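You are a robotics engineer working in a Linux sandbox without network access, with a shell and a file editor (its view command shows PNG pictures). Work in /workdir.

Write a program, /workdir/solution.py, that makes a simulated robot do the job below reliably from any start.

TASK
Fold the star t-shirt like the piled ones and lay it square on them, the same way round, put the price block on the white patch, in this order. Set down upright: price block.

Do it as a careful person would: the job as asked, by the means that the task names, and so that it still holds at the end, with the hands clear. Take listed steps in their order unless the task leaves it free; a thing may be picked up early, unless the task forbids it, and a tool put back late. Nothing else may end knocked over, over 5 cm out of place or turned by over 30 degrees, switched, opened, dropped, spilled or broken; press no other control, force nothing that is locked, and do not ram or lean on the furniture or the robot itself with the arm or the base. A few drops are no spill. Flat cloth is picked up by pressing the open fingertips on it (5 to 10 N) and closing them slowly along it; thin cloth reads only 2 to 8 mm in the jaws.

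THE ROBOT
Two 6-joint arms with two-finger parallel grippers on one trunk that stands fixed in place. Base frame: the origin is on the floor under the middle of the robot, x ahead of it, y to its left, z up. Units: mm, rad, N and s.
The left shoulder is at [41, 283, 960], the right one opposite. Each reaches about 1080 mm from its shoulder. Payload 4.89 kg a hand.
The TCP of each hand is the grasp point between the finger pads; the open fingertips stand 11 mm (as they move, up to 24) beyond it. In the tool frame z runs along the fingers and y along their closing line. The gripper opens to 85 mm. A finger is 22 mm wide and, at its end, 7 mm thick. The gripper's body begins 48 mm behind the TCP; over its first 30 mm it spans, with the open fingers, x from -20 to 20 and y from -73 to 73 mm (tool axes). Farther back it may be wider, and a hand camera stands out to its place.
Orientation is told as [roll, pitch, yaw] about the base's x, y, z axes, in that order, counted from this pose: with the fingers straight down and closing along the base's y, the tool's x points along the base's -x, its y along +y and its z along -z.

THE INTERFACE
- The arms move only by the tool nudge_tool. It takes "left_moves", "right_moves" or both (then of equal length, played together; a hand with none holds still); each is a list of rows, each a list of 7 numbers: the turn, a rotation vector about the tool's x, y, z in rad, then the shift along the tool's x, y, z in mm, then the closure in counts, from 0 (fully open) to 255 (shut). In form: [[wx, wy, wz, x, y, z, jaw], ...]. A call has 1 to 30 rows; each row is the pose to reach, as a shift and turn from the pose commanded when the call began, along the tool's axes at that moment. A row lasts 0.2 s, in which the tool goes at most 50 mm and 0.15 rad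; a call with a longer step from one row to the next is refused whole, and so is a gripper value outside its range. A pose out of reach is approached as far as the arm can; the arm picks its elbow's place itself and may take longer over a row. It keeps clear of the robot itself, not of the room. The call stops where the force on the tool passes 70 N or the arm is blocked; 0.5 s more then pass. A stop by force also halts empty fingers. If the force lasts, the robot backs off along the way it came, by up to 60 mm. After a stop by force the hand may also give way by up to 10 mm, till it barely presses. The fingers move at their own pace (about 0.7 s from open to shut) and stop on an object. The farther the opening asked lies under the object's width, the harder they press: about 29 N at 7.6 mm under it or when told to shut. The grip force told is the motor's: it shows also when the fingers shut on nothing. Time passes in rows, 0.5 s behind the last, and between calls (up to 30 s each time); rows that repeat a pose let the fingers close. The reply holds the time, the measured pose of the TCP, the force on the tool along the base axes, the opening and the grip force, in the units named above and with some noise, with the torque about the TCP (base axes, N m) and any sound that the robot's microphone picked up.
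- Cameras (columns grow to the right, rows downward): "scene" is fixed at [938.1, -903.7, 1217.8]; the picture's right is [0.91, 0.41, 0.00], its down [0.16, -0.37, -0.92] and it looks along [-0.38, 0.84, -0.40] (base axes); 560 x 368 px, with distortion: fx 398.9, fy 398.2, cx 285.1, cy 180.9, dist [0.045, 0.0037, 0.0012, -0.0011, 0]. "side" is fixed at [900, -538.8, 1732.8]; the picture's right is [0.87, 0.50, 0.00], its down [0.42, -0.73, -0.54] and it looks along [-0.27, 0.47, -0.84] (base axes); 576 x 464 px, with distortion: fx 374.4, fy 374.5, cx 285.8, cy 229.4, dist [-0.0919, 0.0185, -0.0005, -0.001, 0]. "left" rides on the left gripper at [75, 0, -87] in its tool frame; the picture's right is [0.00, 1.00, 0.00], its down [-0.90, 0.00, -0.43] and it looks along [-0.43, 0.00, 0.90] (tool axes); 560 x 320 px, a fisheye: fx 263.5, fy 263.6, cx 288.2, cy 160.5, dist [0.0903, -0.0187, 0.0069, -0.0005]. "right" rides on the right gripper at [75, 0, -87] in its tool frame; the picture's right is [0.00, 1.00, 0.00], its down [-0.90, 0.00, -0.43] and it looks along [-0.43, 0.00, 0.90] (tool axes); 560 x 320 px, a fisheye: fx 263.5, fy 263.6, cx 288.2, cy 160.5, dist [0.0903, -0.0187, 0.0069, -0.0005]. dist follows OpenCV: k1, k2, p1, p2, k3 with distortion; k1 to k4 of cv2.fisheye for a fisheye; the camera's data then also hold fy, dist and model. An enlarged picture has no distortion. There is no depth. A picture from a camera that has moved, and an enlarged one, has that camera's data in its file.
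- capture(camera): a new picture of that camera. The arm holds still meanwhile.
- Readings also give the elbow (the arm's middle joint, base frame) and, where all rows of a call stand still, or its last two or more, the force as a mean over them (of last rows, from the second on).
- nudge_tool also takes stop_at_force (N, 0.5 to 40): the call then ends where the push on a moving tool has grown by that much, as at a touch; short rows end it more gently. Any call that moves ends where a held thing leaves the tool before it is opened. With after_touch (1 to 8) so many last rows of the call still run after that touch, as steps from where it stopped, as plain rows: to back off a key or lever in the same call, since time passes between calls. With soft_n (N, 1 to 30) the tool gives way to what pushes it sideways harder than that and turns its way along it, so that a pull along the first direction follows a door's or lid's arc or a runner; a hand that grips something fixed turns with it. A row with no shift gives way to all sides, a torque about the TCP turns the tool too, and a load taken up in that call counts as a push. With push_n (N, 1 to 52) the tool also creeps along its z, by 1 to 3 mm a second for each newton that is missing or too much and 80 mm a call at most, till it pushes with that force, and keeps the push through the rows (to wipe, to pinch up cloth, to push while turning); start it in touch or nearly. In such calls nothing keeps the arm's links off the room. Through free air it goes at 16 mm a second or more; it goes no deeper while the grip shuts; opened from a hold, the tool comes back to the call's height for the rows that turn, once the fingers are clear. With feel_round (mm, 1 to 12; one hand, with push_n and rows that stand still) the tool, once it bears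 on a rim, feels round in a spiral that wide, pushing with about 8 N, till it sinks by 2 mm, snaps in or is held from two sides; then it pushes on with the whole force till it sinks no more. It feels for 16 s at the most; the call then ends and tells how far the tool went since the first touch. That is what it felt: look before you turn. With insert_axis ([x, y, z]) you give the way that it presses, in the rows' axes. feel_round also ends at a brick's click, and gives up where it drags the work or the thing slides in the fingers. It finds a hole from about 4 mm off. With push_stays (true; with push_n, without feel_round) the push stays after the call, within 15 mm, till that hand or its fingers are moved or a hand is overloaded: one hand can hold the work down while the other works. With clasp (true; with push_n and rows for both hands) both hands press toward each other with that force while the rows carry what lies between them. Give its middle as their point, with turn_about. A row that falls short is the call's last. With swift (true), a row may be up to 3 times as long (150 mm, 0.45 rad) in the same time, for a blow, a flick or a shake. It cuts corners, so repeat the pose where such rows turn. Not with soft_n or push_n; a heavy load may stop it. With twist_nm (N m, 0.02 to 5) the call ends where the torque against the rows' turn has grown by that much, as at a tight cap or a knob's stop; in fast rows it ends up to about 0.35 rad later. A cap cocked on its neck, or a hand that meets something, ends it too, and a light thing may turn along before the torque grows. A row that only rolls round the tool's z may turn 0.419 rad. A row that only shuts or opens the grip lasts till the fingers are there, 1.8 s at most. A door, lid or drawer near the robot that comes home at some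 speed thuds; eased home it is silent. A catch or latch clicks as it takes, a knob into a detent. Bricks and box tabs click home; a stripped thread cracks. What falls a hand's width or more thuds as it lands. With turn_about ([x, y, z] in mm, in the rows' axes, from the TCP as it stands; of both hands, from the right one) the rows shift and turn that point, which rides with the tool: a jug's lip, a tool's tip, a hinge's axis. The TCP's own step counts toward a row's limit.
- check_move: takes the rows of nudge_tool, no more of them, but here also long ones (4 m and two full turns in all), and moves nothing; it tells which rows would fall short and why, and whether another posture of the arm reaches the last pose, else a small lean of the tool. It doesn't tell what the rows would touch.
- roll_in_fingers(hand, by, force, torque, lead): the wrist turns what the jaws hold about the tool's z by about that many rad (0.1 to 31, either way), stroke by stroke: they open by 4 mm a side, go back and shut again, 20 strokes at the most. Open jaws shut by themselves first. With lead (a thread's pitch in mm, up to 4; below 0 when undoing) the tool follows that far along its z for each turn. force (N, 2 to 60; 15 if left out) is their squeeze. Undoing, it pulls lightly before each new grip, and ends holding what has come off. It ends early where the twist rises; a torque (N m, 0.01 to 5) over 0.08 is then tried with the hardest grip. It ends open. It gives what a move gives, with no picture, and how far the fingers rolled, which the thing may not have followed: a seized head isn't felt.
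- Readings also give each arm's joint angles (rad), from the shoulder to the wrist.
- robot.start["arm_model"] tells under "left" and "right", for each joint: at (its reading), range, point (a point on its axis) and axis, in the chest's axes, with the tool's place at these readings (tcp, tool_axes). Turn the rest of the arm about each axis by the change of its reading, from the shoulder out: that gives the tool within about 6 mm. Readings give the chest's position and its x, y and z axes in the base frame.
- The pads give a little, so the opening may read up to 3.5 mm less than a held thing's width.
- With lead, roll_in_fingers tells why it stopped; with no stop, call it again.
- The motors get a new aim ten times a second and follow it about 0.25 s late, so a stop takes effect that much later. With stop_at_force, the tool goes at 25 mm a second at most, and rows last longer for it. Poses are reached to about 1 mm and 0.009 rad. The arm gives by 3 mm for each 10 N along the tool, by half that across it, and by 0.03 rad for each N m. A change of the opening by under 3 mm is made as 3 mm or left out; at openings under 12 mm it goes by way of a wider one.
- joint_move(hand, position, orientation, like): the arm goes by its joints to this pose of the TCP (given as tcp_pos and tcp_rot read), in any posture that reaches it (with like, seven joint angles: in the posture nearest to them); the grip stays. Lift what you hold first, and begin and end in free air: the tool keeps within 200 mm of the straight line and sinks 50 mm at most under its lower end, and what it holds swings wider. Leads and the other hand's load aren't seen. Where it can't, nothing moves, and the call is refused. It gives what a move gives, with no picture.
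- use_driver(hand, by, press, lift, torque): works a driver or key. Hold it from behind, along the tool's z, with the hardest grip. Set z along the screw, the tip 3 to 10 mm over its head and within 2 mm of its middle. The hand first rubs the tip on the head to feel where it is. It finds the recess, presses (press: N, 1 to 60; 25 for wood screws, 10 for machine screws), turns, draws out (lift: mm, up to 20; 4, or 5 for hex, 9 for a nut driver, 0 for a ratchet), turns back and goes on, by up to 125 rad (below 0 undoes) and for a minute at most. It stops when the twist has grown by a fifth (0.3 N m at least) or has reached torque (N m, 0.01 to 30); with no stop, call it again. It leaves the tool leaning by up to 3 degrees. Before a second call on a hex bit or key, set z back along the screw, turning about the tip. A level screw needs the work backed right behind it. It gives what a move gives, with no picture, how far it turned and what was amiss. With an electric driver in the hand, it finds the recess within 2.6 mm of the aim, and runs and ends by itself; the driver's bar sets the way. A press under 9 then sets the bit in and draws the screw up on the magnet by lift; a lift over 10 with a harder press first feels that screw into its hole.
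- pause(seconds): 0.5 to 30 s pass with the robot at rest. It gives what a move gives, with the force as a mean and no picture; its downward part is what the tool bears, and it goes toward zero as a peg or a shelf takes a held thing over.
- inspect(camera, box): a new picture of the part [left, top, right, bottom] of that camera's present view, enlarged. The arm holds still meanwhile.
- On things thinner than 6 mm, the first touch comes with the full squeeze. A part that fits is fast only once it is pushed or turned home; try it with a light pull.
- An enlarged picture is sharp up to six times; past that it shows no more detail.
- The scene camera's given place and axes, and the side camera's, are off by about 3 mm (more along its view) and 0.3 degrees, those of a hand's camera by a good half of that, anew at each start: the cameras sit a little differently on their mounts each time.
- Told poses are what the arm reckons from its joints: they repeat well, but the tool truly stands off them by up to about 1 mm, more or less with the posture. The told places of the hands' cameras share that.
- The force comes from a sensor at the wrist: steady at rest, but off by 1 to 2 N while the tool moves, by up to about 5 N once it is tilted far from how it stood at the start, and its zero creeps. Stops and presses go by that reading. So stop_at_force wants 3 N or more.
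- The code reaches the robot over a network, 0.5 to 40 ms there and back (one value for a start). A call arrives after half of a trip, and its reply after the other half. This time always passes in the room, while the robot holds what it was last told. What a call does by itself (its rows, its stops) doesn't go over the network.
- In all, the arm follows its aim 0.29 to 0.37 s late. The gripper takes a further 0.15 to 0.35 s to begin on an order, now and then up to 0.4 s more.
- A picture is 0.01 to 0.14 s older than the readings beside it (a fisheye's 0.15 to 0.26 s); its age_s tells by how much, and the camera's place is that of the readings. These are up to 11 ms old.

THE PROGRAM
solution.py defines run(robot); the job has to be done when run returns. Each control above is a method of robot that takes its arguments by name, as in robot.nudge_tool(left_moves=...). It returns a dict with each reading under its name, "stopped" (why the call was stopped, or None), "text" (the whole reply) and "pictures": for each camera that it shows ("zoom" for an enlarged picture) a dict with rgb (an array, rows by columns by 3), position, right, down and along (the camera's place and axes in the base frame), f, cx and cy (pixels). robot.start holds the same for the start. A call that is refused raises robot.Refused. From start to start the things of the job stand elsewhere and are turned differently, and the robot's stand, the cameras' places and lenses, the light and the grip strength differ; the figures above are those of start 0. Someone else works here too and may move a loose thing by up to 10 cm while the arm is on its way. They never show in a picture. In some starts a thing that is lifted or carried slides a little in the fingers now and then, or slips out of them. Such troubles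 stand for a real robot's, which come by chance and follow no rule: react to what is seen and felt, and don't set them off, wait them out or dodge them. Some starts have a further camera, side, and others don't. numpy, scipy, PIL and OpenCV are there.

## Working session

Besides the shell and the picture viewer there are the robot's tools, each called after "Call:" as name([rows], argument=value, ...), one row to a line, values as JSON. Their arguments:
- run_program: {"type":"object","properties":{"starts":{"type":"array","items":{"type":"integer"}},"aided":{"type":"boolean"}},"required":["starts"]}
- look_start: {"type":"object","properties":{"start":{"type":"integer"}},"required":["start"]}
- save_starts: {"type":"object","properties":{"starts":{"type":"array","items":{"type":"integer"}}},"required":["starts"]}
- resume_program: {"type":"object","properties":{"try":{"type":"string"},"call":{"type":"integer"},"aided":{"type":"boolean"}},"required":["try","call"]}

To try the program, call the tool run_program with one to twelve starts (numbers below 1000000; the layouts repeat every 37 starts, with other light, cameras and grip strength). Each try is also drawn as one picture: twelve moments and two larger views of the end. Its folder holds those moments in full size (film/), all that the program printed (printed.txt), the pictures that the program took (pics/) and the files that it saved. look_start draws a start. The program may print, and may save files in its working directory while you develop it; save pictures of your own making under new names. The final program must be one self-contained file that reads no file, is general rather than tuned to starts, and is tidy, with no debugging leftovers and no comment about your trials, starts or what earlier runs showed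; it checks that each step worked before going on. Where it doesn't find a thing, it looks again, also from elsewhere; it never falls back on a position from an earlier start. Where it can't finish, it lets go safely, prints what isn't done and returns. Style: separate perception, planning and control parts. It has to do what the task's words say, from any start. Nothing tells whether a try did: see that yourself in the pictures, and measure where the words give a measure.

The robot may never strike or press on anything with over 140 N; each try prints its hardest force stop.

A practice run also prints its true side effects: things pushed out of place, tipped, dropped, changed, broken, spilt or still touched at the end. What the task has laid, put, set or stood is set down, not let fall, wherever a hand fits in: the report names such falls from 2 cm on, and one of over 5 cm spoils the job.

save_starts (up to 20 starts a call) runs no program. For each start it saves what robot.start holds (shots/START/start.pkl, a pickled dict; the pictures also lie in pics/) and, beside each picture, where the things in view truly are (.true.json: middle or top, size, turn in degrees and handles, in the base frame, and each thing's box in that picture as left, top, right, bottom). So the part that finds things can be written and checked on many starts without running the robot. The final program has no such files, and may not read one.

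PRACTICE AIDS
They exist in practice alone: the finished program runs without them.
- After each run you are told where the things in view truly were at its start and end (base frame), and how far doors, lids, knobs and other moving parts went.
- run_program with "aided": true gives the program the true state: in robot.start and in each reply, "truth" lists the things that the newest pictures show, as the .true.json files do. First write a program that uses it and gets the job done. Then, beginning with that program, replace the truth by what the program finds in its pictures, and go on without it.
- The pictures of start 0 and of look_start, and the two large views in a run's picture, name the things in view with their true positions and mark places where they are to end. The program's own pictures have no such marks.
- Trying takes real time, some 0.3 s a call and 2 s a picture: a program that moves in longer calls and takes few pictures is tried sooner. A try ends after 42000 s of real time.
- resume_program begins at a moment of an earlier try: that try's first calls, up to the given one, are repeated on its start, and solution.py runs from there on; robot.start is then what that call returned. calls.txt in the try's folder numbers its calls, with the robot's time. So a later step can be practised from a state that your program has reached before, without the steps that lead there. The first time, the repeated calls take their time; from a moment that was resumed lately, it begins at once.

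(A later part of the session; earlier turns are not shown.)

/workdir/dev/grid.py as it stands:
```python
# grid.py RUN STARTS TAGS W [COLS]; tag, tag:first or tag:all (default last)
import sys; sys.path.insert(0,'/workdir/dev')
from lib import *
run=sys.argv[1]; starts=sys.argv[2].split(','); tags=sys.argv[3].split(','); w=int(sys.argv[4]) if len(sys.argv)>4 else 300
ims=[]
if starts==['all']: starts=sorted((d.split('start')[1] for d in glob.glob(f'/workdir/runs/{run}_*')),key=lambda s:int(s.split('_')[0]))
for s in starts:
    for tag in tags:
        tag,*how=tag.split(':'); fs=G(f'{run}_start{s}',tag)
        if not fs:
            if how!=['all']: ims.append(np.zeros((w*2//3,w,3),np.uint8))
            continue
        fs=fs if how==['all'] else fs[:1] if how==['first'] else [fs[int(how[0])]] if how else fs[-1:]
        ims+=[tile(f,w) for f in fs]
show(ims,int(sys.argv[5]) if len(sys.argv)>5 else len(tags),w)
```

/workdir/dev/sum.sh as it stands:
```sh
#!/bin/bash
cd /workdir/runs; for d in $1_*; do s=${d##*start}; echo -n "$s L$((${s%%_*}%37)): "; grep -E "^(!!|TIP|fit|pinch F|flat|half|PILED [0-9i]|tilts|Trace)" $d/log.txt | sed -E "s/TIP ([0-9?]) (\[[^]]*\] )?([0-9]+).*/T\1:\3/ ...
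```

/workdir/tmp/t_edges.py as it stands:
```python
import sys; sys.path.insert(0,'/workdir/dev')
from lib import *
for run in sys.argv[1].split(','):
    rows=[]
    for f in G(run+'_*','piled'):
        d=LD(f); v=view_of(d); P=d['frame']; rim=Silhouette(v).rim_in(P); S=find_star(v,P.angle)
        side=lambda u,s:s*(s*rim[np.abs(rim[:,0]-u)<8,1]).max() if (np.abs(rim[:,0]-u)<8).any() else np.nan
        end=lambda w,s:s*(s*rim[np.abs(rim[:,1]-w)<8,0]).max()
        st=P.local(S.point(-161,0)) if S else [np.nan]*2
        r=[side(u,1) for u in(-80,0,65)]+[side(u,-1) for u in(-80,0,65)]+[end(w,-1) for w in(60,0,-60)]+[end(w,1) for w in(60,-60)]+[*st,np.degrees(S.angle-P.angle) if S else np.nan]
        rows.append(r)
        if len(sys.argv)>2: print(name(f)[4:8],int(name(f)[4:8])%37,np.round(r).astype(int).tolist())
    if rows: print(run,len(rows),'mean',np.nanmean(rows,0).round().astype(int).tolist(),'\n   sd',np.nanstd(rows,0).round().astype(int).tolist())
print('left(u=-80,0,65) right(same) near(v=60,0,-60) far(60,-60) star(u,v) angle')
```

Call:
run_program(starts=[3506,3507,3481,3482,3483,3485,3491,3498,3502,3512,3513,3496], aided=true)

```text
start 3506: the program ran to its end; ended at 335 s after 177 calls; force stops 0; side effects: none; picture: runs/025_start3506/film.png
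truly, at the start (base frame, mm): blue star t-shirt middle [721.0, 728.0, 778.0], its own corners (two of the hem, then the upper outer ends) [[656.0, 751.0, 746.0], [709.0, 732.0, 745.0], [717.0, 631.0, 745.0], [692.0, 825.0, 749.0]], the middle of its top edge [803.0, 695.0, 745.0], 21% lying open; price block middle [597.0, -174.0, 755.0], turned 111.0 degrees; white patch top [507.0, 36.0, 748.0], turned -86.0 degrees; folded blue t-shirt middle [679.0, 44.0, 779.0], turned -84.0 degrees; black stall board middle [644.0, 46.0, 744.0], turned -86.0 degrees; folded blue t-shirt middle [691.0, 52.0, 758.0], turned -87.0 degrees; white tub middle [714.0, 727.0, 780.0], turned -109.0 degrees
truly, at the end (base frame, mm): blue star t-shirt middle [736.0, 279.0, 769.0], its own corners (two of the hem, then the upper outer ends) [[803.0, 327.0, 741.0], [817.0, 406.0, 742.0], [694.0, 323.0, 741.0], [727.0, 273.0, 741.0]], the middle of its top edge [646.0, 242.0, 741.0], 20% lying open; price block middle [597.0, -174.0, 755.0], turned 111.0 degrees; white patch top [507.0, 36.0, 748.0], turned -86.0 degrees; folded blue t-shirt middle [679.0, 44.0, 779.0], turned -85.0 degrees; black stall board middle [644.0, 46.0, 744.0], turned -86.0 degrees; folded blue t-shirt middle [691.0, 52.0, 758.0], turned -87.0 degrees; white tub middle [715.0, 727.0, 780.0], turned -109.0 degrees
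The shirt is taken up anew: the load slipped out of a hand.
The shirt is taken up anew: it lies 17 mm off the pile.
The shirt is taken up anew: the hands did not hold opposite corners.
Not done: folding the shirt, as it did not come out right.
Not done: placing the price block, which comes after the shirt.

start 3507: the program ran to its end; ended at 439 s after 232 calls; force stops 0; side effects: none; picture: runs/025_start3507/film.png
truly, at the start (base frame, mm): blue star t-shirt middle [936.0, 398.0, 778.0], its own corners (two of the hem, then the upper outer ends) [[871.0, 375.0, 746.0], [924.0, 393.0, 745.0], [993.0, 319.0, 745.0], [853.0, 456.0, 749.0]], the middle of its top edge [1021.0, 423.0, 745.0], 21% lying open; price block middle [806.0, -450.0, 755.0], turned 123.0 degrees; white patch top [753.0, -237.0, 748.0], turned -90.0 degrees; folded blue t-shirt middle [925.0, -243.0, 779.0], turned -89.0 degrees; black stall board middle [890.0, -238.0, 744.0], turned -90.0 degrees; folded blue t-shirt middle [935.0, -239.0, 758.0], turned -92.0 degrees
truly, at the end (base frame, mm): blue star t-shirt middle [852.0, 122.0, 748.0], its own corners (two of the hem, then the upper outer ends) [[797.0, 335.0, 742.0], [941.0, 252.0, 751.0], [1069.0, 56.0, 746.0], [756.0, 15.0, 741.0]], the middle of its top edge [843.0, -46.0, 745.0], 69% lying open; price block middle [806.0, -450.0, 755.0], turned 123.0 degrees; white patch top [761.0, -247.0, 748.0], turned -88.0 degrees; black stall board middle [898.0, -243.0, 744.0], turned -88.0 degrees; folded blue t-shirt middle [934.0, -247.0, 779.0], turned -87.0 degrees; white tub middle [934.0, 396.0, 781.0], turned -71.0 degrees; folded blue t-shirt middle [944.0, -241.0, 758.0], turned -90.0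 degrees
The shirt is taken up anew: it lies 21 mm off the pile.
The shirt is taken up anew: the hands did not hold opposite corners.
The shirt is taken up anew: the star is not to be seen.
Not done: folding the shirt, as it did not come out right.
Not done: placing the price block, which comes after the shirt.

start 3481: the program ran to its end; ended at 246 s after 138 calls; force stops 0; side effects: none; picture: runs/025_start3481/film.png
truly, at the start (base frame, mm): blue star t-shirt middle [885.0, 386.0, 778.0], its own corners (two of the hem, then the upper outer ends) [[817.0, 378.0, 746.0], [873.0, 384.0, 745.0], [924.0, 297.0, 745.0], [817.0, 461.0, 749.0]], the middle of its top edge [974.0, 392.0, 745.0], 20% lying open; price block middle [701.0, -462.0, 755.0], turned 96.0 degrees; white patch top [656.0, -275.0, 748.0], turned -88.0 degrees; white tub middle [879.0, 382.0, 780.0], turned -83.0 degrees; black stall board middle [793.0, -270.0, 744.0], turned -88.0 degrees; folded blue t-shirt middle [828.0, -273.0, 779.0], turned -86.0 degrees; folded blue t-shirt middle [840.0, -267.0, 758.0], turned -89.0 degrees
truly, at the end (base frame, mm): blue star t-shirt middle [826.0, -271.0, 808.0], its own corners (two of the hem, then the upper outer ends) [[913.0, -281.0, 792.0], [915.0, -344.0, 791.0], [856.0, -309.0, 807.0], [850.0, -269.0, 791.0]], the middle of its top edge [934.0, -244.0, 806.0], 27% lying open; price block middle [654.0, -279.0, 763.0], turned 93.0 degrees; white patch top [656.0, -275.0, 748.0], turned -88.0 degrees; folded blue t-shirt middle [828.0, -273.0, 779.0], turned -86.0 degrees; black stall board middle [793.0, -270.0, 744.0], turned -88.0 degrees; folded blue t-shirt middle [840.0, -267.0, 758.0], turned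 -89.0 degrees; white tub middle [878.0, 381.0, 780.0], turned -83.0 degrees

start 3482: the program ran to its end; ended at 363 s after 187 calls; force stops 0; side effects: none; picture: runs/025_start3482/film.png
truly, at the start (base frame, mm): blue star t-shirt middle [850.0, 315.0, 778.0], its own corners (two of the hem, then the upper outer ends) [[789.0, 283.0, 746.0], [839.0, 309.0, 745.0], [919.0, 246.0, 745.0], [759.0, 360.0, 749.0]], the middle of its top edge [930.0, 353.0, 745.0], 20% lying open; price block middle [784.0, -497.0, 755.0], turned 84.0 degrees; white patch top [699.0, -272.0, 748.0], turned -89.0 degrees; folded blue t-shirt middle [871.0, -272.0, 779.0], turned -87.0 degrees; black stall board middle [836.0, -268.0, 744.0], turned -89.0 degrees; white tub middle [846.0, 309.0, 780.0], turned -62.0 degrees; folded blue t-shirt middle [882.0, -267.0, 758.0], turned -90.0 degrees
truly, at the end (base frame, mm): blue star t-shirt middle [819.0, 63.0, 773.0], its own corners (two of the hem, then the upper outer ends) [[800.0, -36.0, 750.0], [814.0, 13.0, 743.0], [825.0, 123.0, 794.0], [836.0, 61.0, 741.0]], the middle of its top edge [831.0, 17.0, 796.0], 16% lying open; price block middle [784.0, -497.0, 755.0], turned 84.0 degrees; white patch top [698.0, -275.0, 748.0], turned -88.0 degrees; folded blue t-shirt middle [869.0, -279.0, 779.0], turned -88.0 degrees; white tub middle [848.0, 313.0, 780.0], turned -62.0 degrees; black stall board middle [836.0, -271.0, 744.0], turned -88.0 degrees; folded blue t-shirt middle [882.0, -269.0, 758.0], turned -90.0 degrees
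The shirt is taken up anew: a move ended early: a pose is out of reach.
The shirt is taken up anew: a move ended early: a pose is out of reach.
The shirt is taken up anew: the hem corner was in the right hand.
Not done: folding the shirt, as it did not come out right.
Not done: placing the price block, which comes after the shirt.

start 3483: the program ran to its end; ended at 256 s after 147 calls; force stops 0; side effects: none; picture: runs/025_start3483/film.png
truly, at the start (base frame, mm): blue star t-shirt middle [823.0, 370.0, 778.0], its own corners (two of the hem, then the upper outer ends) [[756.0, 386.0, 746.0], [810.0, 372.0, 745.0], [828.0, 272.0, 745.0], [785.0, 463.0, 749.0]], the middle of its top edge [908.0, 345.0, 745.0], 21% lying open; price block middle [764.0, -429.0, 755.0], turned 62.0 degrees; white patch top [705.0, -199.0, 748.0], turned -92.0 degrees; white tub middle [816.0, 368.0, 780.0], turned -104.0 degrees
truly, at the end (base frame, mm): blue star t-shirt middle [876.0, -205.0, 807.0], its own corners (two of the hem, then the upper outer ends) [[982.0, -192.0, 791.0], [948.0, -294.0, 791.0], [886.0, -222.0, 810.0], [910.0, -210.0, 794.0]], the middle of its top edge [982.0, -200.0, 803.0], 26% lying open; price block middle [701.0, -201.0, 763.0], turned 88.0 degrees; white patch top [705.0, -199.0, 748.0], turned -92.0 degrees; white tub middle [817.0, 370.0, 780.0], turned -104.0 degrees; folded blue t-shirt middle [877.0, -209.0, 779.0], turned -91.0 degrees; black stall board middle [842.0, -203.0, 744.0], turned -92.0 degrees; folded blue t-shirt middle [887.0, -207.0, 758.0], turned -93.0 degrees
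The price block: the load slipped out of a hand.

start 3485: the program ran to its end; ended at 241 s after 137 calls; force stops 0; side effects: none; picture: runs/025_start3485/film.png
truly, at the start (base frame, mm): blue star t-shirt middle [743.0, 419.0, 778.0], its own corners (two of the hem, then the upper outer ends) [[674.0, 416.0, 746.0], [730.0, 418.0, 745.0], [774.0, 326.0, 745.0], [682.0, 499.0, 749.0]], the middle of its top edge [832.0, 417.0, 745.0], 21% lying open; price block middle [723.0, -347.0, 755.0], turned 93.0 degrees; white patch top [654.0, -140.0, 748.0], turned -89.0 degrees; white tub middle [737.0, 415.0, 780.0], turned -88.0 degrees; folded blue t-shirt middle [826.0, -141.0, 779.0], turned -88.0 degrees; black stall board middle [791.0, -137.0, 744.0], turned -89.0 degrees; folded blue t-shirt middle [837.0, -136.0, 758.0], turned -90.0 degrees
truly, at the end (base frame, mm): blue star t-shirt middle [830.0, -134.0, 805.0], its own corners (two of the hem, then the upper outer ends) [[933.0, -125.0, 793.0], [914.0, -207.0, 794.0], [838.0, -126.0, 810.0], [860.0, -136.0, 790.0]], the middle of its top edge [938.0, -133.0, 800.0], 29% lying open; price block middle [657.0, -144.0, 763.0], turned 91.0 degrees; white patch top [654.0, -140.0, 748.0], turned -89.0 degrees; white tub middle [740.0, 414.0, 780.0], turned -88.0 degrees; folded blue t-shirt middle [826.0, -141.0, 779.0], turned -88.0 degrees; black stall board middle [791.0, -137.0, 744.0], turned -89.0 degrees; folded blue t-shirt middle [837.0, -136.0, 758.0], turned -90.0 degrees

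start 3491: the program ran to its end; ended at 240 s after 137 calls; force stops 0; side effects: none; picture: runs/025_start3491/film.png
truly, at the start (base frame, mm): blue star t-shirt middle [830.0, 491.0, 778.0], its own corners (two of the hem, then the upper outer ends) [[764.0, 471.0, 746.0], [818.0, 487.0, 745.0], [884.0, 409.0, 745.0], [750.0, 553.0, 749.0]], the middle of its top edge [916.0, 512.0, 745.0], 21% lying open; price block middle [772.0, -360.0, 755.0], turned 99.0 degrees; white patch top [712.0, -170.0, 748.0], turned -90.0 degrees; black stall board middle [849.0, -170.0, 744.0], turned -90.0 degrees; folded blue t-shirt middle [884.0, -175.0, 779.0], turned -89.0 degrees; white tub middle [825.0, 486.0, 780.0], turned -73.0 degrees; folded blue t-shirt middle [894.0, -171.0, 758.0], turned -91.0 degrees
truly, at the end (base frame, mm): blue star t-shirt middle [877.0, -169.0, 808.0], its own corners (two of the hem, then the upper outer ends) [[934.0, -206.0, 791.0], [956.0, -227.0, 791.0], [905.0, -215.0, 805.0], [891.0, -167.0, 797.0]], the middle of its top edge [996.0, -173.0, 797.0], 28% lying open; price block middle [710.0, -171.0, 763.0], turned 90.0 degrees; white patch top [712.0, -170.0, 748.0], turned -90.0 degrees; white tub middle [825.0, 487.0, 780.0], turned -74.0 degrees; folded blue t-shirt middle [884.0, -175.0, 779.0], turned -89.0 degrees; black stall board middle [849.0, -170.0, 744.0], turned -90.0 degrees; folded blue t-shirt middle [894.0, -171.0, 758.0], turned -91.0 degrees

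start 3498: the program ran to its end; ended at 263 s after 154 calls; force stops 0; side effects: none; picture: runs/025_start3498/film.png
truly, at the start (base frame, mm): blue star t-shirt middle [817.0, 407.0, 778.0], its own corners (two of the hem, then the upper outer ends) [[749.0, 414.0, 746.0], [804.0, 408.0, 745.0], [835.0, 311.0, 745.0], [767.0, 495.0, 749.0]], the middle of its top edge [905.0, 393.0, 745.0], 21% lying open; price block middle [749.0, -484.0, 755.0], turned 79.0 degrees; white patch top [706.0, -277.0, 748.0], turned -86.0 degrees; folded blue t-shirt middle [878.0, -271.0, 779.0], turned -85.0 degrees; black stall board middle [843.0, -268.0, 744.0], turned -86.0 degrees; folded blue t-shirt middle [890.0, -264.0, 758.0], turned -88.0 degrees; white tub middle [810.0, 405.0, 780.0], turned -96.0 degrees
truly, at the end (base frame, mm): blue star t-shirt middle [876.0, -274.0, 805.0], its own corners (two of the hem, then the upper outer ends) [[967.0, -274.0, 791.0], [982.0, -329.0, 791.0], [892.0, -255.0, 813.0], [888.0, -281.0, 790.0]], the middle of its top edge [975.0, -244.0, 799.0], 27% lying open; price block middle [713.0, -295.0, 763.0], turned 96.0 degrees; white patch top [716.0, -293.0, 748.0], turned -83.0 degrees; white tub middle [810.0, 407.0, 780.0], turned -96.0 degrees; black stall board middle [852.0, -275.0, 744.0], turned -83.0 degrees; folded blue t-shirt middle [888.0, -276.0, 779.0], turned -82.0 degrees; folded blue t-shirt middle [899.0, -265.0, 758.0], turned -84.0 degrees

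start 3502: the program ran to its end; ended at 427 s after 215 calls; force stops 0; side effects: none; picture: runs/025_start3502/film.png
truly, at the start (base frame, mm): blue star t-shirt middle [868.0, 312.0, 778.0], its own corners (two of the hem, then the upper outer ends) [[805.0, 340.0, 746.0], [856.0, 317.0, 745.0], [856.0, 215.0, 745.0], [846.0, 411.0, 749.0]], the middle of its top edge [947.0, 272.0, 745.0], 21% lying open; price block middle [779.0, -446.0, 755.0], turned 99.0 degrees; white patch top [712.0, -270.0, 748.0], turned -90.0 degrees; white tub middle [860.0, 312.0, 780.0], turned -114.0 degrees
truly, at the end (base frame, mm): blue star t-shirt middle [827.0, 92.0, 768.0], its own corners (two of the hem, then the upper outer ends) [[823.0, 8.0, 742.0], [887.0, 97.0, 781.0], [814.0, 122.0, 803.0], [806.0, 39.0, 746.0]], the middle of its top edge [786.0, 96.0, 774.0], 18% lying open; price block middle [779.0, -446.0, 755.0], turned 99.0 degrees; white patch top [712.0, -279.0, 748.0], turned -90.0 degrees; white tub middle [861.0, 312.0, 781.0], turned -114.0 degrees; black stall board middle [849.0, -277.0, 744.0], turned -90.0 degrees; folded blue t-shirt middle [884.0, -282.0, 779.0], turned -88.0 degrees; folded blue t-shirt middle [894.0, -277.0, 758.0], turned -91.0 degrees
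The shirt is taken up anew: it lies 21 mm off the pile.
The shirt is taken up anew: the hands did not hold opposite corners.
The shirt is taken up anew: the hands did not hold opposite corners.
Not done: folding the shirt, as it did not come out right.
Not done: placing the price block, which comes after the shirt.

start 3512: the program ran to its end; ended at 264 s after 156 calls; force stops 0; side effects: none; picture: runs/025_start3512/film.png
truly, at the start (base frame, mm): blue star t-shirt middle [932.0, 425.0, 778.0], its own corners (two of the hem, then the upper outer ends) [[863.0, 422.0, 746.0], [919.0, 424.0, 745.0], [964.0, 332.0, 745.0], [870.0, 504.0, 749.0]], the middle of its top edge [1021.0, 424.0, 745.0], 21% lying open; price block middle [776.0, -417.0, 755.0], turned 89.0 degrees; white patch top [762.0, -220.0, 748.0], turned -90.0 degrees; white tub middle [926.0, 421.0, 780.0], turned -88.0 degrees
truly, at the end (base frame, mm): blue star t-shirt middle [918.0, -236.0, 805.0], its own corners (two of the hem, then the upper outer ends) [[999.0, -246.0, 791.0], [1013.0, -297.0, 791.0], [953.0, -309.0, 797.0], [932.0, -247.0, 797.0]], the middle of its top edge [1018.0, -218.0, 798.0], 27% lying open; price block middle [765.0, -238.0, 763.0], turned 92.0 degrees; white patch top [762.0, -234.0, 748.0], turned -88.0 degrees; folded blue t-shirt middle [935.0, -232.0, 779.0], turned -87.0 degrees; black stall board middle [900.0, -229.0, 744.0], turned -88.0 degrees; white tub middle [927.0, 421.0, 780.0], turned -88.0 degrees; folded blue t-shirt middle [947.0, -226.0, 758.0], turned -89.0 degrees

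start 3513: the program ran to its end; ended at 385 s after 200 calls; force stops 0; side effects: none; picture: runs/025_start3513/film.png
truly, at the start (base frame, mm): blue star t-shirt middle [866.0, 522.0, 778.0], its own corners (two of the hem, then the upper outer ends) [[797.0, 520.0, 746.0], [853.0, 521.0, 745.0], [897.0, 430.0, 745.0], [804.0, 602.0, 749.0]], the middle of its top edge [955.0, 521.0, 745.0], 21% lying open; price block middle [757.0, -345.0, 755.0], turned 127.0 degrees; white patch top [654.0, -140.0, 748.0], turned -91.0 degrees; folded blue t-shirt middle [826.0, -146.0, 779.0], turned -89.0 degrees; black stall board middle [791.0, -141.0, 744.0], turned -91.0 degrees; white tub middle [860.0, 519.0, 780.0], turned -88.0 degrees; folded blue t-shirt middle [836.0, -143.0, 758.0], turned -92.0 degrees
truly, at the end (base frame, mm): blue star t-shirt middle [787.0, 191.0, 770.0], its own corners (two of the hem, then the upper outer ends) [[832.0, 238.0, 743.0], [733.0, 258.0, 781.0], [714.0, 166.0, 745.0], [749.0, 106.0, 747.0]], the middle of its top edge [834.0, 199.0, 747.0], 16% lying open; price block middle [757.0, -345.0, 755.0], turned 127.0 degrees; white patch top [654.0, -140.0, 748.0], turned -91.0 degrees; folded blue t-shirt middle [826.0, -147.0, 779.0], turned -89.0 degrees; black stall board middle [791.0, -141.0, 744.0], turned -91.0 degrees; folded blue t-shirt middle [836.0, -143.0, 758.0], turned -92.0 degrees; white tub middle [860.0, 522.0, 780.0], turned -88.0 degrees
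The shirt is taken up anew: it lies 18 mm off the pile.
The shirt is taken up anew: the hands did not hold opposite corners.
The shirt is taken up anew: the hands did not hold opposite corners.
Not done: folding the shirt, as it did not come out right.
Not done: placing the price block, which comes after the shirt.

start 3496: the program ran to its end; ended at 468 s after 254 calls; force stops 0; side effects: none; picture: runs/025_start3496/film.png
truly, at the start (base frame, mm): blue star t-shirt middle [857.0, 565.0, 778.0], its own corners (two of the hem, then the upper outer ends) [[789.0, 557.0, 746.0], [845.0, 563.0, 745.0], [897.0, 476.0, 745.0], [788.0, 639.0, 749.0]], the middle of its top edge [946.0, 572.0, 745.0], 21% lying open; price block middle [809.0, -322.0, 755.0], turned 96.0 degrees; white patch top [761.0, -102.0, 748.0], turned -90.0 degrees; white tub middle [851.0, 561.0, 780.0], turned -83.0 degrees
truly, at the end (base frame, mm): blue star t-shirt middle [834.0, 272.0, 749.0], its own corners (two of the hem, then the upper outer ends) [[715.0, 484.0, 771.0], [870.0, 424.0, 743.0], [1046.0, 197.0, 744.0], [796.0, 173.0, 742.0]], the middle of its top edge [818.0, 90.0, 742.0], 61% lying open; price block middle [809.0, -322.0, 755.0], turned 96.0 degrees; white patch top [761.0, -102.0, 748.0], turned -90.0 degrees; white tub middle [852.0, 559.0, 780.0], turned -83.0 degrees; folded blue t-shirt middle [925.0, -126.0, 779.0], turned -92.0 degrees; black stall board middle [898.0, -103.0, 744.0], turned -90.0 degrees; folded blue t-shirt middle [943.0, -105.0, 758.0], turned -92.0 degrees
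The shirt is taken up anew: the fingers get no hold of the side fold.
The shirt is taken up anew: the star is not to be seen.
The shirt is taken up anew: the star is not to be seen.
Not done: folding the shirt, as it did not come out right.
Not done: placing the price block, which comes after the shirt.
```

```bash
cd /workdir; ls runs | tail -26 | tr '\n' ' '; echo; dev/sum.sh 025 1300
```

```text
022_start3433 022_start3440 023_start3441 023_start3442 023_start3444 023_start3455 023_start3458 023_start3459 023_start3460 023_start3462 023_start3467 023_start3469 023_start3470 023_start3474 025_start3481 025_start3482 025_start3483 025_start3485 025_start3491 025_start3496 025_start3498 025_start3502 025_start3506 025_start3507 025_start3512 025_start3513 
3481 L3: T3:263;T1:461;{0.14};f0.99;f0.7;hem-436;{0.0, 0.0};[-5.2, -224.3] top -0.09 end -9.98;{0.3, 0.15};{0.59, 0.3};PILED 8.51 star [-4.7, 4.0] -0.96 rim [-113.5, -96.5] [113.0, 100.0];

3482 L4: T3:244;T1:463;{0.2};f1.0;f0.62;hem-437;{0.15, 0.0};[-5.7, -219.9] top 4.2 end -0.73;{0.32, 0.3};{0.96, 0.3};!! a pose is out of reach.;!! a pose is out of reach.;T2:274;T2:281;T2:274;T0:475;{0.2};f0.72;f0.93;!! the hem corner was in the right hand.;!! Not done: folding the shirt, as it did not come out right.;!! Not done: placing the price block, which comes after the shirt.;

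3483 L5: T3:267;T1:460;{0.28};f0.96;f0.62;hem-437;{0.1, 0.05};[-1.5, -222.8] top -1.62 end -11.47;{0.3, 0.45};{0.7, 0.3};PILED 7.74 star [1.4, 1.7] -0.77 rim [-109.0, -96.5] [115.1, 97.0];!! The price block: the load slipped out of a hand.;

3485 L7: T3:257;T1:453;{0.28};f1.0;f0.62;hem-435;{0.0, 0.1};[-3.6, -222.8] top 0.34 end -10.03;{0.3, 0.4};{0.3, 0.3};PILED 14.32 star [0.8, -1.3] -2.27 rim [-112.0, -96.5] [118.6, 105.8];

3491 L13: T3:272;T1:462;{0.28};f0.97;f0.68;hem-436;{0.05, 0.15};[-4.5, -221.5] top 0.8 end -22.33;{0.3, 0.45};{0.6, 0.31};PILED 14.46 star [0.9, -8.1] -2.08 rim [-109.0, -99.5] [120.1, 103.0];

3496 L18: T3:247;T1:468;{0.41};f1.0;f0.71;pinch False {0.35};{0.41};f0.94;f0.69;hem-431;{0.38, 0.61};[-3.0, -226.3] top -2.43 end -32.88;[-1.7, -226.2] top -1.27 end -42.59;[-1.8, -227.2] top -2.35 end -47.77;[-2.5, -226.9] top -2.32 end -41.76;!! the fingers get no hold of the side fold.;T1:450;T3:440;{0.41};f0.99;f0.69;!! the star is not to be seen.;T0:424;T2:470;{0.41};f0.93;f0.71;!! the star is not to be seen.;!! Not done: folding the shirt, as it did not come out right.;!! Not done: placing the price block, which comes after the shirt.;

3498 L20: T3:254;T1:459;{0.2};f1.0;f0.72;hem-434;{0.15, 0.0};[-1.7, -225.5] top 0.04 end -8.59;{0.32, 0.3};{1.07, 0.31};PILED 11.44 star [-5.9, -2.9] 1.63 rim [-110.5, -102.4] [105.8, 101.5];

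3502 L24: T3:270;T1:458;{0.2};f1.0;f0.72;hem-434;{0.15, 0.0};[-3.0, -225.0] top -0.13 end -8.55;{0.32, 0.25};{0.65, 0.31};PILED 20.61 star [5.2, -3.9] -5.98 rim [-110.5, -98.0] [123.6, 98.5];!! it lies 21 mm off the pile.;T2:288;T3:461;{0.2};f0.47;f0.44;!! the hands did not hold opposite corners.;T2:338;T0:472;{0.2};f0.71;f0.7;!! the hands did not hold opposite corners.;!! Not done: folding the shirt, as it did not come out right.;!! Not done: placing the price block, which comes after the shirt.;

3506 L28: T3:262;!! the load slipped out of a hand.;T3:261;T1:461;{0.28};f0.9;f0.71;hem-426;{0.0, 0.4};[-3.0, -220.6] top 0.55 end -6.63;{0.3, 0.4};{0.3, 0.3};PILED 17.49 star [-9.1, -5.2] 2.04 rim [-118.0, -98.9] [102.3, 107.5];!! it lies 17 mm off the pile.;T1:458;T3:456;{0.28};f0.38;f0.64;!! the hands did not hold opposite corners.;!! Not done: folding the shirt, as it did not come out right.;!! Not done: placing the price block, which comes after the shirt.;

3507 L29: T3:259;T1:453;{0.28};f1.0;f0.68;hem-417;{0.39, 0.28};[-7.0, -216.1] top 15.25 end 15.8;{0.38, 0.55};{0.71, 0.38};PILED 21.29 star [-17.0, 4.3] 0.75 rim [-112.0, -111.5] [119.4, 104.5];!! it lies 21 mm off the pile.;T1:466;T3:451;{0.28};f0.53;f0.76;!! the hands did not hold opposite corners.;T0:466;T2:422;{0.28};f0.86;f0.69;!! the star is not to be seen.;!! Not done: folding the shirt, as it did not come out right.;!! Not done: placing the price block, which comes after the shirt.;

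3512 L34: T3:261;T1:457;{0.28};f0.98;f0.72;hem-436;{0.39, 0.24};[-7.7, -218.4] top -1.53 end -7.04;{0.39, 0.5};{0.7, 0.42};PILED 9.62 star [-7.0, -5.4] 0.16 rim [-116.5, -97.9] [95.5, 91.0];

3513 L35: T3:265;T1:455;{0.28};f1.0;f0.68;hem-429;{0.0, 0.1};[-4.7, -224.6] top 0.0 end -10.5;{0.3, 0.35};{0.3, 0.3};PILED 18.25 star [4.7, 2.5] -2.49 rim [-107.5, -95.0] [118.6, 107.5];!! it lies 18 mm off the pile.;T1:414;T3:444;{0.28};f0.59;f0.76;!! the hands did not hold opposite corners.;T1:320;T3:463;{0.28};f0.65;f0.78;!! the hands did not hold opposite corners.;!! Not done: folding the shirt, as it did not come out right.;!! Not done: placing the price block, which comes after the shirt.;
```

```bash
cd /workdir; python3 dev/grid.py 025 all piled:first,near:first 300 5; python3 tmp/t_edges.py 025 1
```

```text
3481 3 [86, 99, 91, -88, -96, -97, -108, -112, -109, 113, 102, -49, 6, -1]
3483 5 [83, 95, 96, -86, -89, -97, -106, -109, -107, 115, 97, -42, 4, -1]
3485 7 [87, 104, 105, -88, -94, -97, -108, -112, -109, 113, 111, -44, 1, -2]
3491 13 [87, 101, 83, -90, -96, -100, -104, -108, -109, 110, 105, -41, -6, -2]
3498 20 [94, 95, 95, -102, -97, -96, -107, -111, -109, 97, 102, -49, -1, 2]
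3502 24 [84, 88, 98, -98, -97, -96, -106, -111, -109, 118, 112, -38, -2, -6]
3506 28 [109, 107, 103, -97, -98, -97, -118, -112, -107, 100, 101, -53, -3, 2]
3507 29 [84, 101, 105, -112, -102, -97, -112, -111, -109, 106, 119, -60, 6, 1]
3512 34 [83, 89, 90, -94, -97, -97, -116, -109, -107, 96, 95, -49, -3, 0]
3513 35 [84, 106, 103, -92, -91, -95, -103, -107, -105, 118, 111, -39, 4, -2]
025 10 mean [88, 99, 97, -95, -96, -97, -109, -110, -108, 109, 106, -46, 1, -1] 
   sd [7, 6, 7, 7, 3, 1, 5, 2, 1, 8, 7, 6, 4, 2]
left(u=-80,0,65) right(same) near(v=60,0,-60) far(60,-60) star(u,v) angle
```

View /workdir/tmp/s.jpg

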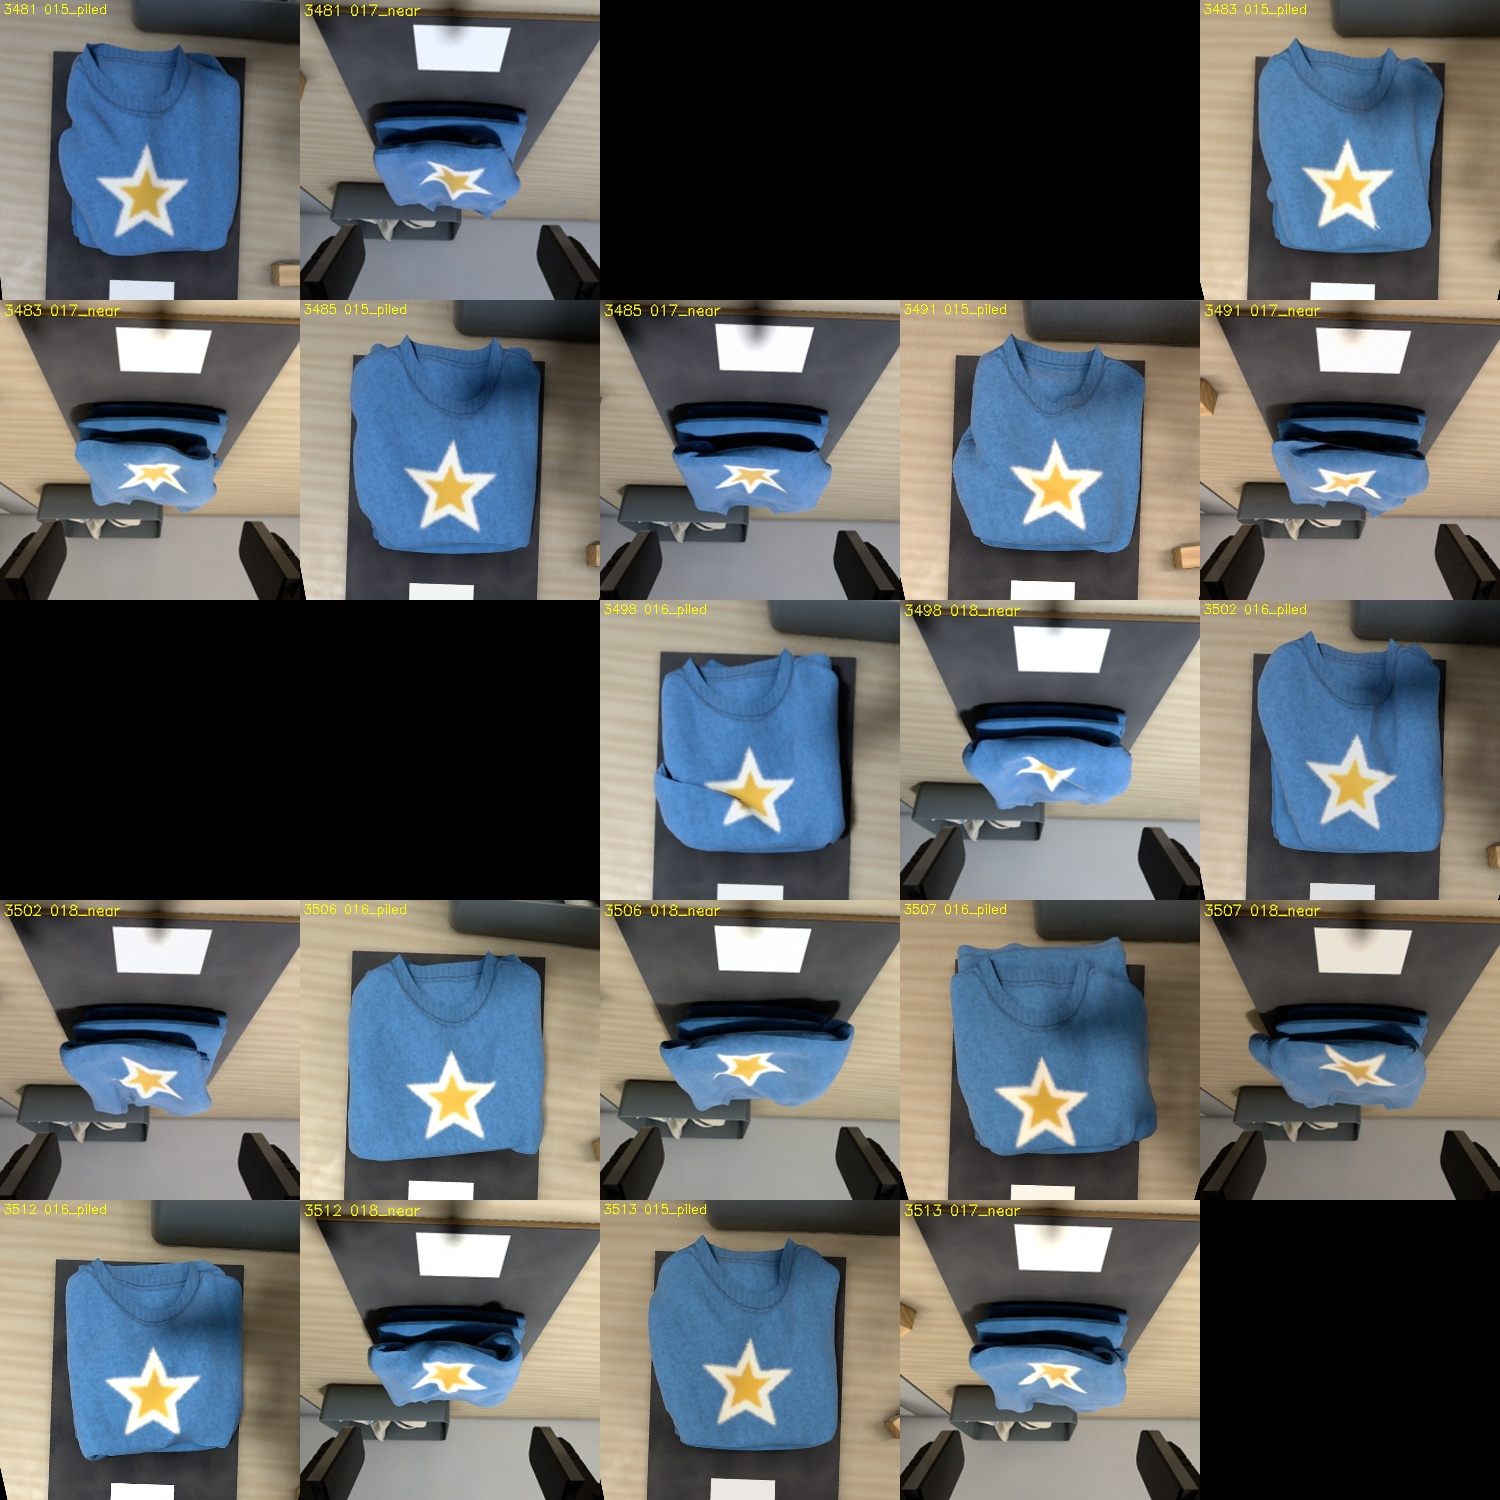

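```bash
cd /workdir; grep -n -B14 -A8 "out of reach" runs/025_start3482/log.txt | cut -c1-420 | head -60; echo; grep -A45 "== lay_on_pile" runs/025_start3496/log.txt | grep -v "^seek\|truth" | cut -c1-170 | head -40
```

```text
91-seek the star [([826, -38, 741], -92.3), '']
92-half waist [-5.7, -219.9] top 4.2 end -0.73 b -169.65 207.25
93-   t=178.8 r=3031 n=12 l:[743, 227, 928] F[-0.1, -0.5, -0.2] gap 34.3  
94-   t=182.1 r=3034 n=8 l:[739, 166, 836] F[0.0, 0.2, 0.0] gap 34.3 r:[732, -9, 835] F[-0.9, 0.0, 0.5] gap 42.1  
95-   t=184.3 r=3075 n=3 l:[740, 166, 768] F[-1.1, 0.1, 5.3] gap 34.3 r:[731, -8, 766] F[0.0, -0.5, 2.9] gap 42.1  
96-   t=187.0 r=3182 n=9 l:[740, 166, 769] F[-1.3, -0.6, 6.9] gap 4.3 r:[731, -8, 767] F[1.2, 1.0, 6.4] gap 4.3  
97-   t=188.7 r=3246 n=5 l:[739, 166, 789] F[0.0, -1.3, -0.7] gap 3.9 r:[731, -9, 788] F[-0.3, 0.5, 0.1] gap 4.3  
98-pinch True {'left': 0.3, 'right': 0.0}
99-tilts {'left': 0.32, 'right': 0.3}
100-   t=192.0 r=3352 n=12 l:[848, 164, 1142] F[-0.4, -1.6, -0.9] gap 3.9 r:[838, -19, 1141] F[-0.7, 2.2, 0.2] gap 4.3  
101-tilts {'left': 0.96, 'right': 0.3}
102-   t=197.7 r=3511 n=23 l:[765, -289, 1159] F[1.8, -1.1, -2.6] gap 3.1 r:[953, -288, 1168] F[-2.9, 0.3, 0.6] gap 4.3  
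103-   t=200.8 r=3603 n=12 l:[755, -80, 970] F[2.4, -1.1, -1.4] gap 3.1 r:[945, -119, 973] F[-3.1, -0.8, 0.5] gap 4.3  
104-   t=204.0 r=3718 n=11 l:[768, -321, 821] F[2.2, 1.1, -0.3] gap 2.0 r:[961, -308, 830] F[-3.1, -1.0, 0.8] gap 4.3  
105:   t=206.7 r=3786 n=9 l:[740, -317, 852] F[0.6, -0.7, -2.5] gap 26.1 r:[960, -317, 888] F[-1.7, -1.1, 0.7] gap 26.5  and out of reach, approached as far as the arm can: row 6 (row 6: the arm would meet the other arm; short by 14.0 mm and 0.0 rad)
106-right_tcp_pos: [960.5, -317.4, 887.9]
107-right_tcp_rot: [0.288, -0.086, 0.227]
108-right_wrist_force: [-1.7, -1.1, 0.7]
109-right_m
110:!! The shirt is taken up anew: a move ended early: a pose is out of reach.
111-== put_down
112:   t=208.8 r=3789 n=9 l:[735, -316, 856] F[0.6, -0.9, -1.9] gap 60.1 r:[960, -323, 904] F[-1.3, -1.4, 0.0] gap 60.5  and out of reach, approached as far as the arm can: row 4 (row 4: the arm would meet the other arm; short by 11.0 mm and 0.0 rad)
113-right_tcp_pos: [960.4, -323.1, 904.4]
114-right_tcp_rot: [0.288, -0.087, 0.227]
115-right_wrist_force: [-1.3, -1.4, 0.0]
116-right_m
117:!! The shirt is taken up anew: a move ended early: a pose is out of reach.
118-== put_down
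119-== shift_board
120-   t=212.7 r=3792 n=16 r:[845, -81, 808] F[0.1, 0.0, 1.0] gap 0.0  
121:   t=215.0 r=3795 n=1 r:[846, -81, 768] F[-0.2, 0.0, 1.0] gap 0.0  and out of reach, approached as far as the arm can: row 1 (row 1: the arm would meet the other arm; short by 6.0 mm and 0.0 rad)
122-right joints allow a turn about the tool's z of: [1.222, -4.887]
123-chest position: [-0.0, -0.0, 959.9]
124-chest axes: [[1.0, 0
125-   t=218.0 r=3816 n=3 r:[848, -135, 768] F[0.3, 3.1, 0.8] gap 0.0  
126-   t=218.9 r=3824 n=1 r:[846, -121, 772] F[0.0, 0.0, 0.2] gap 0.0  
127-   t=221.4 r=3826 n=9 r:[846, -114, 906] F[0.0, -0.1, 0.3] gap 0.0  
128-   t=225.5 r=3830 n=17 l:[649, 369, 980] F[-0.1, 0.2, 0.3] gap 83.1 r:[733, -238, 947] F[-0.8, -1.3, 0.1] gap 85.0  
129-seek the white patch ([699, -274, 749], 1.4)

== lay_on_pile
   t=165.4 r=3309 n=12 l:[701, 537, 980] F[0.3, -0.4, 0.0] gap 85.1 r:[865, -106, 1061] F[0.2, 0.4, 0.2] gap 85.1  
   t=168.4 r=3312 n=11 l:[813, 234, 1195] F[-0.3, 0.1, 0.4] gap 85.1 r:[704, -123, 980] F[0.4, -0.1, 0.4] gap 85.1  
half waist [-3.0, -226.3] top -2.43 end -32.88 b -173.39 203.07
   t=171.8 r=3317 n=13 l:[805, 416, 928] F[0.3, 0.5, -0.1] gap 34.0  
   t=174.2 r=3319 n=9 l:[790, 358, 836] F[0.2, 0.4, 0.3] gap 34.0 r:[747, 178, 833] F[-0.2, -0.4, 0.2] gap 42.4  
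   t=175.5 r=3336 n=3 l:[790, 359, 768] F[-1.9, 0.1, 7.9] gap 34.0 r:[747, 178, 764] F[0.5, 0.0, 3.9] gap 42.4  
   t=178.0 r=3413 n=9 l:[791, 359, 769] F[0.9, -0.6, 7.0] gap 6.1 r:[746, 177, 766] F[2.3, 1.0, 6.9] gap 2.5  
   t=179.7 r=3458 n=5 l:[790, 359, 791] F[0.1, -0.3, -0.1] gap 3.2 r:[746, 177, 786] F[0.7, 0.5, 0.2] gap 2.5  
pinch True {'left': 0.3, 'right': -0.05}
   t=182.7 r=3486 n=9 l:[793, 368, 920] F[-0.2, 0.0, -0.3] gap 40.1 r:[743, 174, 917] F[0.3, -0.1, 0.2] gap 40.5  
   t=186.4 r=3489 n=15 l:[812, 236, 1194] F[-0.2, -0.3, 0.3] gap 85.1 r:[704, -123, 978] F[0.2, 0.1, 0.0] gap 84.7  
half waist [-1.7, -226.2] top -1.27 end -42.59 b -162.51 217.52
   t=189.8 r=3493 n=13 l:[788, 418, 927] F[0.0, -0.2, 0.2] gap 34.0  
   t=192.4 r=3495 n=9 l:[774, 359, 835] F[0.0, 0.4, 0.5] gap 34.0 r:[733, 184, 830] F[0.5, -0.4, 0.3] gap 41.6  
   t=193.7 r=3517 n=3 l:[775, 359, 768] F[-1.7, -0.4, 9.5] gap 34.0 r:[734, 184, 764] F[-0.4, 0.0, 5.7] gap 42.0  
   t=196.2 r=3608 n=9 l:[775, 359, 770] F[1.1, -0.6, 6.9] gap 4.4 r:[733, 184, 766] F[2.1, 0.3, 7.5] gap 2.9  
   t=197.8 r=3660 n=5 l:[774, 359, 790] F[-0.4, -1.0, -0.1] gap 4.0 r:[732, 183, 786] F[0.9, 0.8, 0.4] gap 2.5  
pinch True {'left': 0.3, 'right': 0.0}
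   t=200.9 r=3687 n=9 l:[777, 369, 920] F[0.5, 0.3, -0.2] gap 40.1 r:[730, 183, 918] F[0.3, -0.3, 0.2] gap 40.5  
   t=204.6 r=3691 n=15 l:[813, 236, 1193] F[-0.3, 0.0, 0.1] gap 85.1 r:[705, -124, 979] F[0.4, 0.1, 0.1] gap 84.7  
half waist [-1.8, -227.2] top -2.35 end -47.77 b -155.43 226.77
   t=207.9 r=3696 n=13 l:[779, 419, 926] F[-0.4, 0.5, 0.8] gap 34.0  
   t=210.4 r=3698 n=9 l:[765, 361, 834] F[0.0, 0.3, -0.3] gap 34.0 r:[720, 185, 831] F[0.0, -0.5, 0.4] gap 41.6  
   t=211.7 r=3714 n=3 l:[765, 360, 768] F[-1.0, -0.5, 7.9] gap 34.4 r:[720, 184, 764] F[-0.1, 0.2, 6.3] gap 42.0  
   t=214.2 r=3782 n=9 l:[765, 360, 769] F[0.8, -1.6, 7.0] gap 7.6 r:[719, 184, 767] F[1.8, 0.4, 7.3] gap 2.9  
   t=215.8 r=3825 n=5 l:[764, 361, 789] F[-0.2, -0.6, -0.5] gap 7.2 r:[718, 184, 787] F[0.8, 1.2, -0.1] gap 2.5  
pinch True {'left': 0.3, 'right': 0.0}
   t=218.9 r=3865 n=9 l:[767, 370, 919] F[0.0, 0.4, -0.4] gap 40.5 r:[715, 184, 918] F[0.0, -0.1, 0.1] gap 40.5  
   t=222.6 r=3868 n=15 l:[812, 237, 1193] F[-0.2, 0.0, 0.5] gap 85.1 r:[705, -124, 979] F[-0.1, 0.0, 0.0] gap 85.1  
half waist [-2.5, -226.9] top -2.32 end -41.76 b -145.53 230.82
   t=225.9 r=3872 n=13 l:[769, 419, 927] F[0.2, 0.3, 0.1] gap 34.0  
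   t=228.4 r=3875 n=9 l:[753, 361, 834] F[-0.2, 0.3, 0.4] gap 34.0 r:[709, 194, 831] F[0.2, 0.0, -0.2] gap 42.4  
   t=229.7 r=3887 n=3 l:[754, 360, 767] F[0.2, -0.1, 7.9] gap 34.4 r:[710, 194, 764] F[-0.2, -0.7, 6.0] gap 42.8  
   t=232.1 r=3949 n=9 l:[754, 360, 769] F[0.9, -0.1, 7.0] gap 6.5 r:[709, 194, 767] F[3.2, 2.5, 7.0] gap 2.9  
   t=233.8 r=3990 n=5 l:[753, 361, 790] F[-0.5, -1.2, -0.6] gap 6.5 r:[708, 194, 786] F[0.3, 1.0, 0.2] gap 2.5  
```

```bash
cd /workdir; python3 dev/grid.py 025 3496,3502,3506,3507,3513 lay_flat:all,double_up:all 300 5; for s in 3496 3502 3506 3507 3513; do echo $s; grep -A3 "== lay_askew" runs/025_start$s/log.txt | grep "t=" | cut -c1-210 | tail -6; done
```

```text
3496
   t=300.8 r=5023 n=14 l:[666, 482, 1114] F[0.3, 0.1, 0.2] gap 2.9 r:[670, 56, 1112] F[1.6, 0.7, 1.0] gap 2.5  
   t=304.5 r=5104 n=18 r:[671, -12, 1112] F[1.4, 2.2, 0.6] gap 2.5 stopped in row 16 (right hand): the force on the tool changed by as much as was asked; the 
   t=308.0 r=5186 n=14 l:[1003, 512, 784] F[-0.2, -1.5, 1.5] gap 3.2 r:[998, 28, 782] F[2.3, 2.7, 1.1] gap 2.5  
   t=404.2 r=6935 n=14 l:[666, 481, 1114] F[0.2, 0.1, 0.0] gap 2.5 r:[672, 56, 1113] F[1.6, 0.7, 1.0] gap 3.2  
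   t=408.2 r=7016 n=18 r:[672, -18, 1113] F[1.5, 2.6, 0.9] gap 3.2 stopped in row 17 (right hand): the force on the tool changed by as much as was asked; the 
   t=411.8 r=7092 n=14 l:[1003, 512, 782] F[-0.3, -1.8, 0.4] gap 2.5 r:[998, 24, 783] F[2.4, 2.5, 0.9] gap 3.2  
3502
   t=298.6 r=4897 n=12 l:[618, 314, 1116] F[1.9, -0.7, -0.5] gap 1.6 r:[616, -112, 1115] F[0.1, 0.5, -0.1] gap 3.8  
   t=301.3 r=4973 n=18 r:[616, -154, 1114] F[-0.6, 2.3, -0.4] gap 3.5 stopped in row 11 (right hand): the force on the tool changed by as much as was asked; the 
   t=304.8 r=5064 n=14 l:[956, 326, 787] F[0.4, -1.8, 0.3] gap 1.6 r:[954, -127, 789] F[-0.3, 1.3, 0.4] gap 3.2  
   t=380.0 r=6417 n=12 l:[618, 314, 1116] F[1.8, -0.6, -0.6] gap 2.9 r:[617, -112, 1115] F[0.1, 0.9, -0.4] gap 2.6  
   t=382.7 r=6477 n=18 r:[617, -154, 1115] F[-0.6, 1.9, -0.8] gap 2.9 stopped in row 11 (right hand): the force on the tool changed by as much as was asked; the 
   t=386.4 r=6555 n=14 l:[958, 322, 788] F[0.3, -0.8, 0.0] gap 2.9 r:[955, -125, 788] F[-0.4, 1.0, 0.2] gap 2.6  
3506
   t=111.9 r=2156 n=18 l:[373, 534, 1118] F[0.1, 1.3, 0.9] gap 2.4 r:[497, 127, 1118] F[0.2, -0.3, -2.3] gap 2.4  
   t=115.4 r=2247 n=14 l:[694, 645, 789] F[-0.3, -0.2, 0.2] gap 2.4 r:[821, 210, 788] F[0.2, -0.5, -2.0] gap 2.4  
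   t=118.5 r=2320 n=9 r:[813, 203, 917] F[0.6, -0.8, -1.9] gap 45.2  
   t=287.4 r=5355 n=18 l:[374, 536, 1115] F[0.7, -0.1, 0.0] gap 2.4 r:[496, 126, 1114] F[-0.3, 0.2, -1.8] gap 3.7  
   t=291.0 r=5439 n=18 r:[514, 63, 1114] F[0.0, 0.8, -2.1] gap 3.7 stopped in row 16 (right hand): the force on the tool changed by as much as was asked; the 
   t=294.5 r=5518 n=14 l:[691, 657, 786] F[-0.4, -1.4, 0.1] gap 2.4 r:[824, 198, 789] F[-0.6, 1.0, -1.9] gap 3.7  
3507
   t=294.3 r=5076 n=12 l:[662, 348, 1115] F[-0.5, -1.9, 1.2] gap 1.9 r:[668, -78, 1116] F[-0.2, 0.5, 0.3] gap 1.9  
   t=298.3 r=5181 n=18 r:[670, -153, 1114] F[0.0, 2.1, 0.2] gap 2.6 stopped in row 17 (right hand): the force on the tool changed by as much as was asked; the 
   t=302.0 r=5283 n=14 l:[1002, 381, 787] F[0.0, -2.3, 1.2] gap 1.9 r:[1002, -107, 789] F[-0.8, 1.3, 0.7] gap 2.6  
   t=375.1 r=6544 n=12 l:[662, 344, 1116] F[0.2, -1.9, 0.6] gap 2.9 r:[668, -74, 1114] F[-0.5, 1.1, 0.1] gap 4.8  
   t=377.9 r=6614 n=20 r:[669, -118, 1114] F[-0.8, 3.0, 0.2] gap 4.8 stopped in row 11 (right hand): the force on the tool changed by as much as was asked; the 
   t=381.4 r=6697 n=14 l:[1002, 360, 788] F[-0.4, -2.2, 0.6] gap 2.9 r:[1000, -87, 787] F[0.0, 0.8, -0.1] gap 4.8  
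3513
   t=261.0 r=5123 n=12 l:[560, 442, 1115] F[1.1, -0.9, -0.2] gap 2.3 r:[572, 17, 1116] F[-0.9, -0.8, -1.6] gap 3.6  
   t=264.1 r=5192 n=18 r:[574, -34, 1115] F[-0.9, 0.4, -1.3] gap 3.6 stopped in row 13 (right hand): the force on the tool changed by as much as was asked; the 
   t=267.6 r=5280 n=14 l:[898, 466, 785] F[0.1, -0.9, -0.2] gap 2.3 r:[909, 6, 790] F[-0.3, 0.6, -0.9] gap 3.6  
   t=338.5 r=6679 n=12 l:[560, 441, 1115] F[0.8, -0.1, 0.4] gap 2.3 r:[571, 18, 1116] F[-1.1, -0.8, -1.1] gap 4.0  
   t=342.3 r=6756 n=18 r:[573, -50, 1116] F[-1.1, 0.9, -1.2] gap 4.0 stopped in row 16 (right hand): the force on the tool changed by as much as was asked; the 
   t=345.8 r=6829 n=14 l:[897, 473, 784] F[-0.1, -1.1, -0.2] gap 2.3 r:[909, -1, 789] F[-1.6, 1.3, -0.8] gap 4.0  
```

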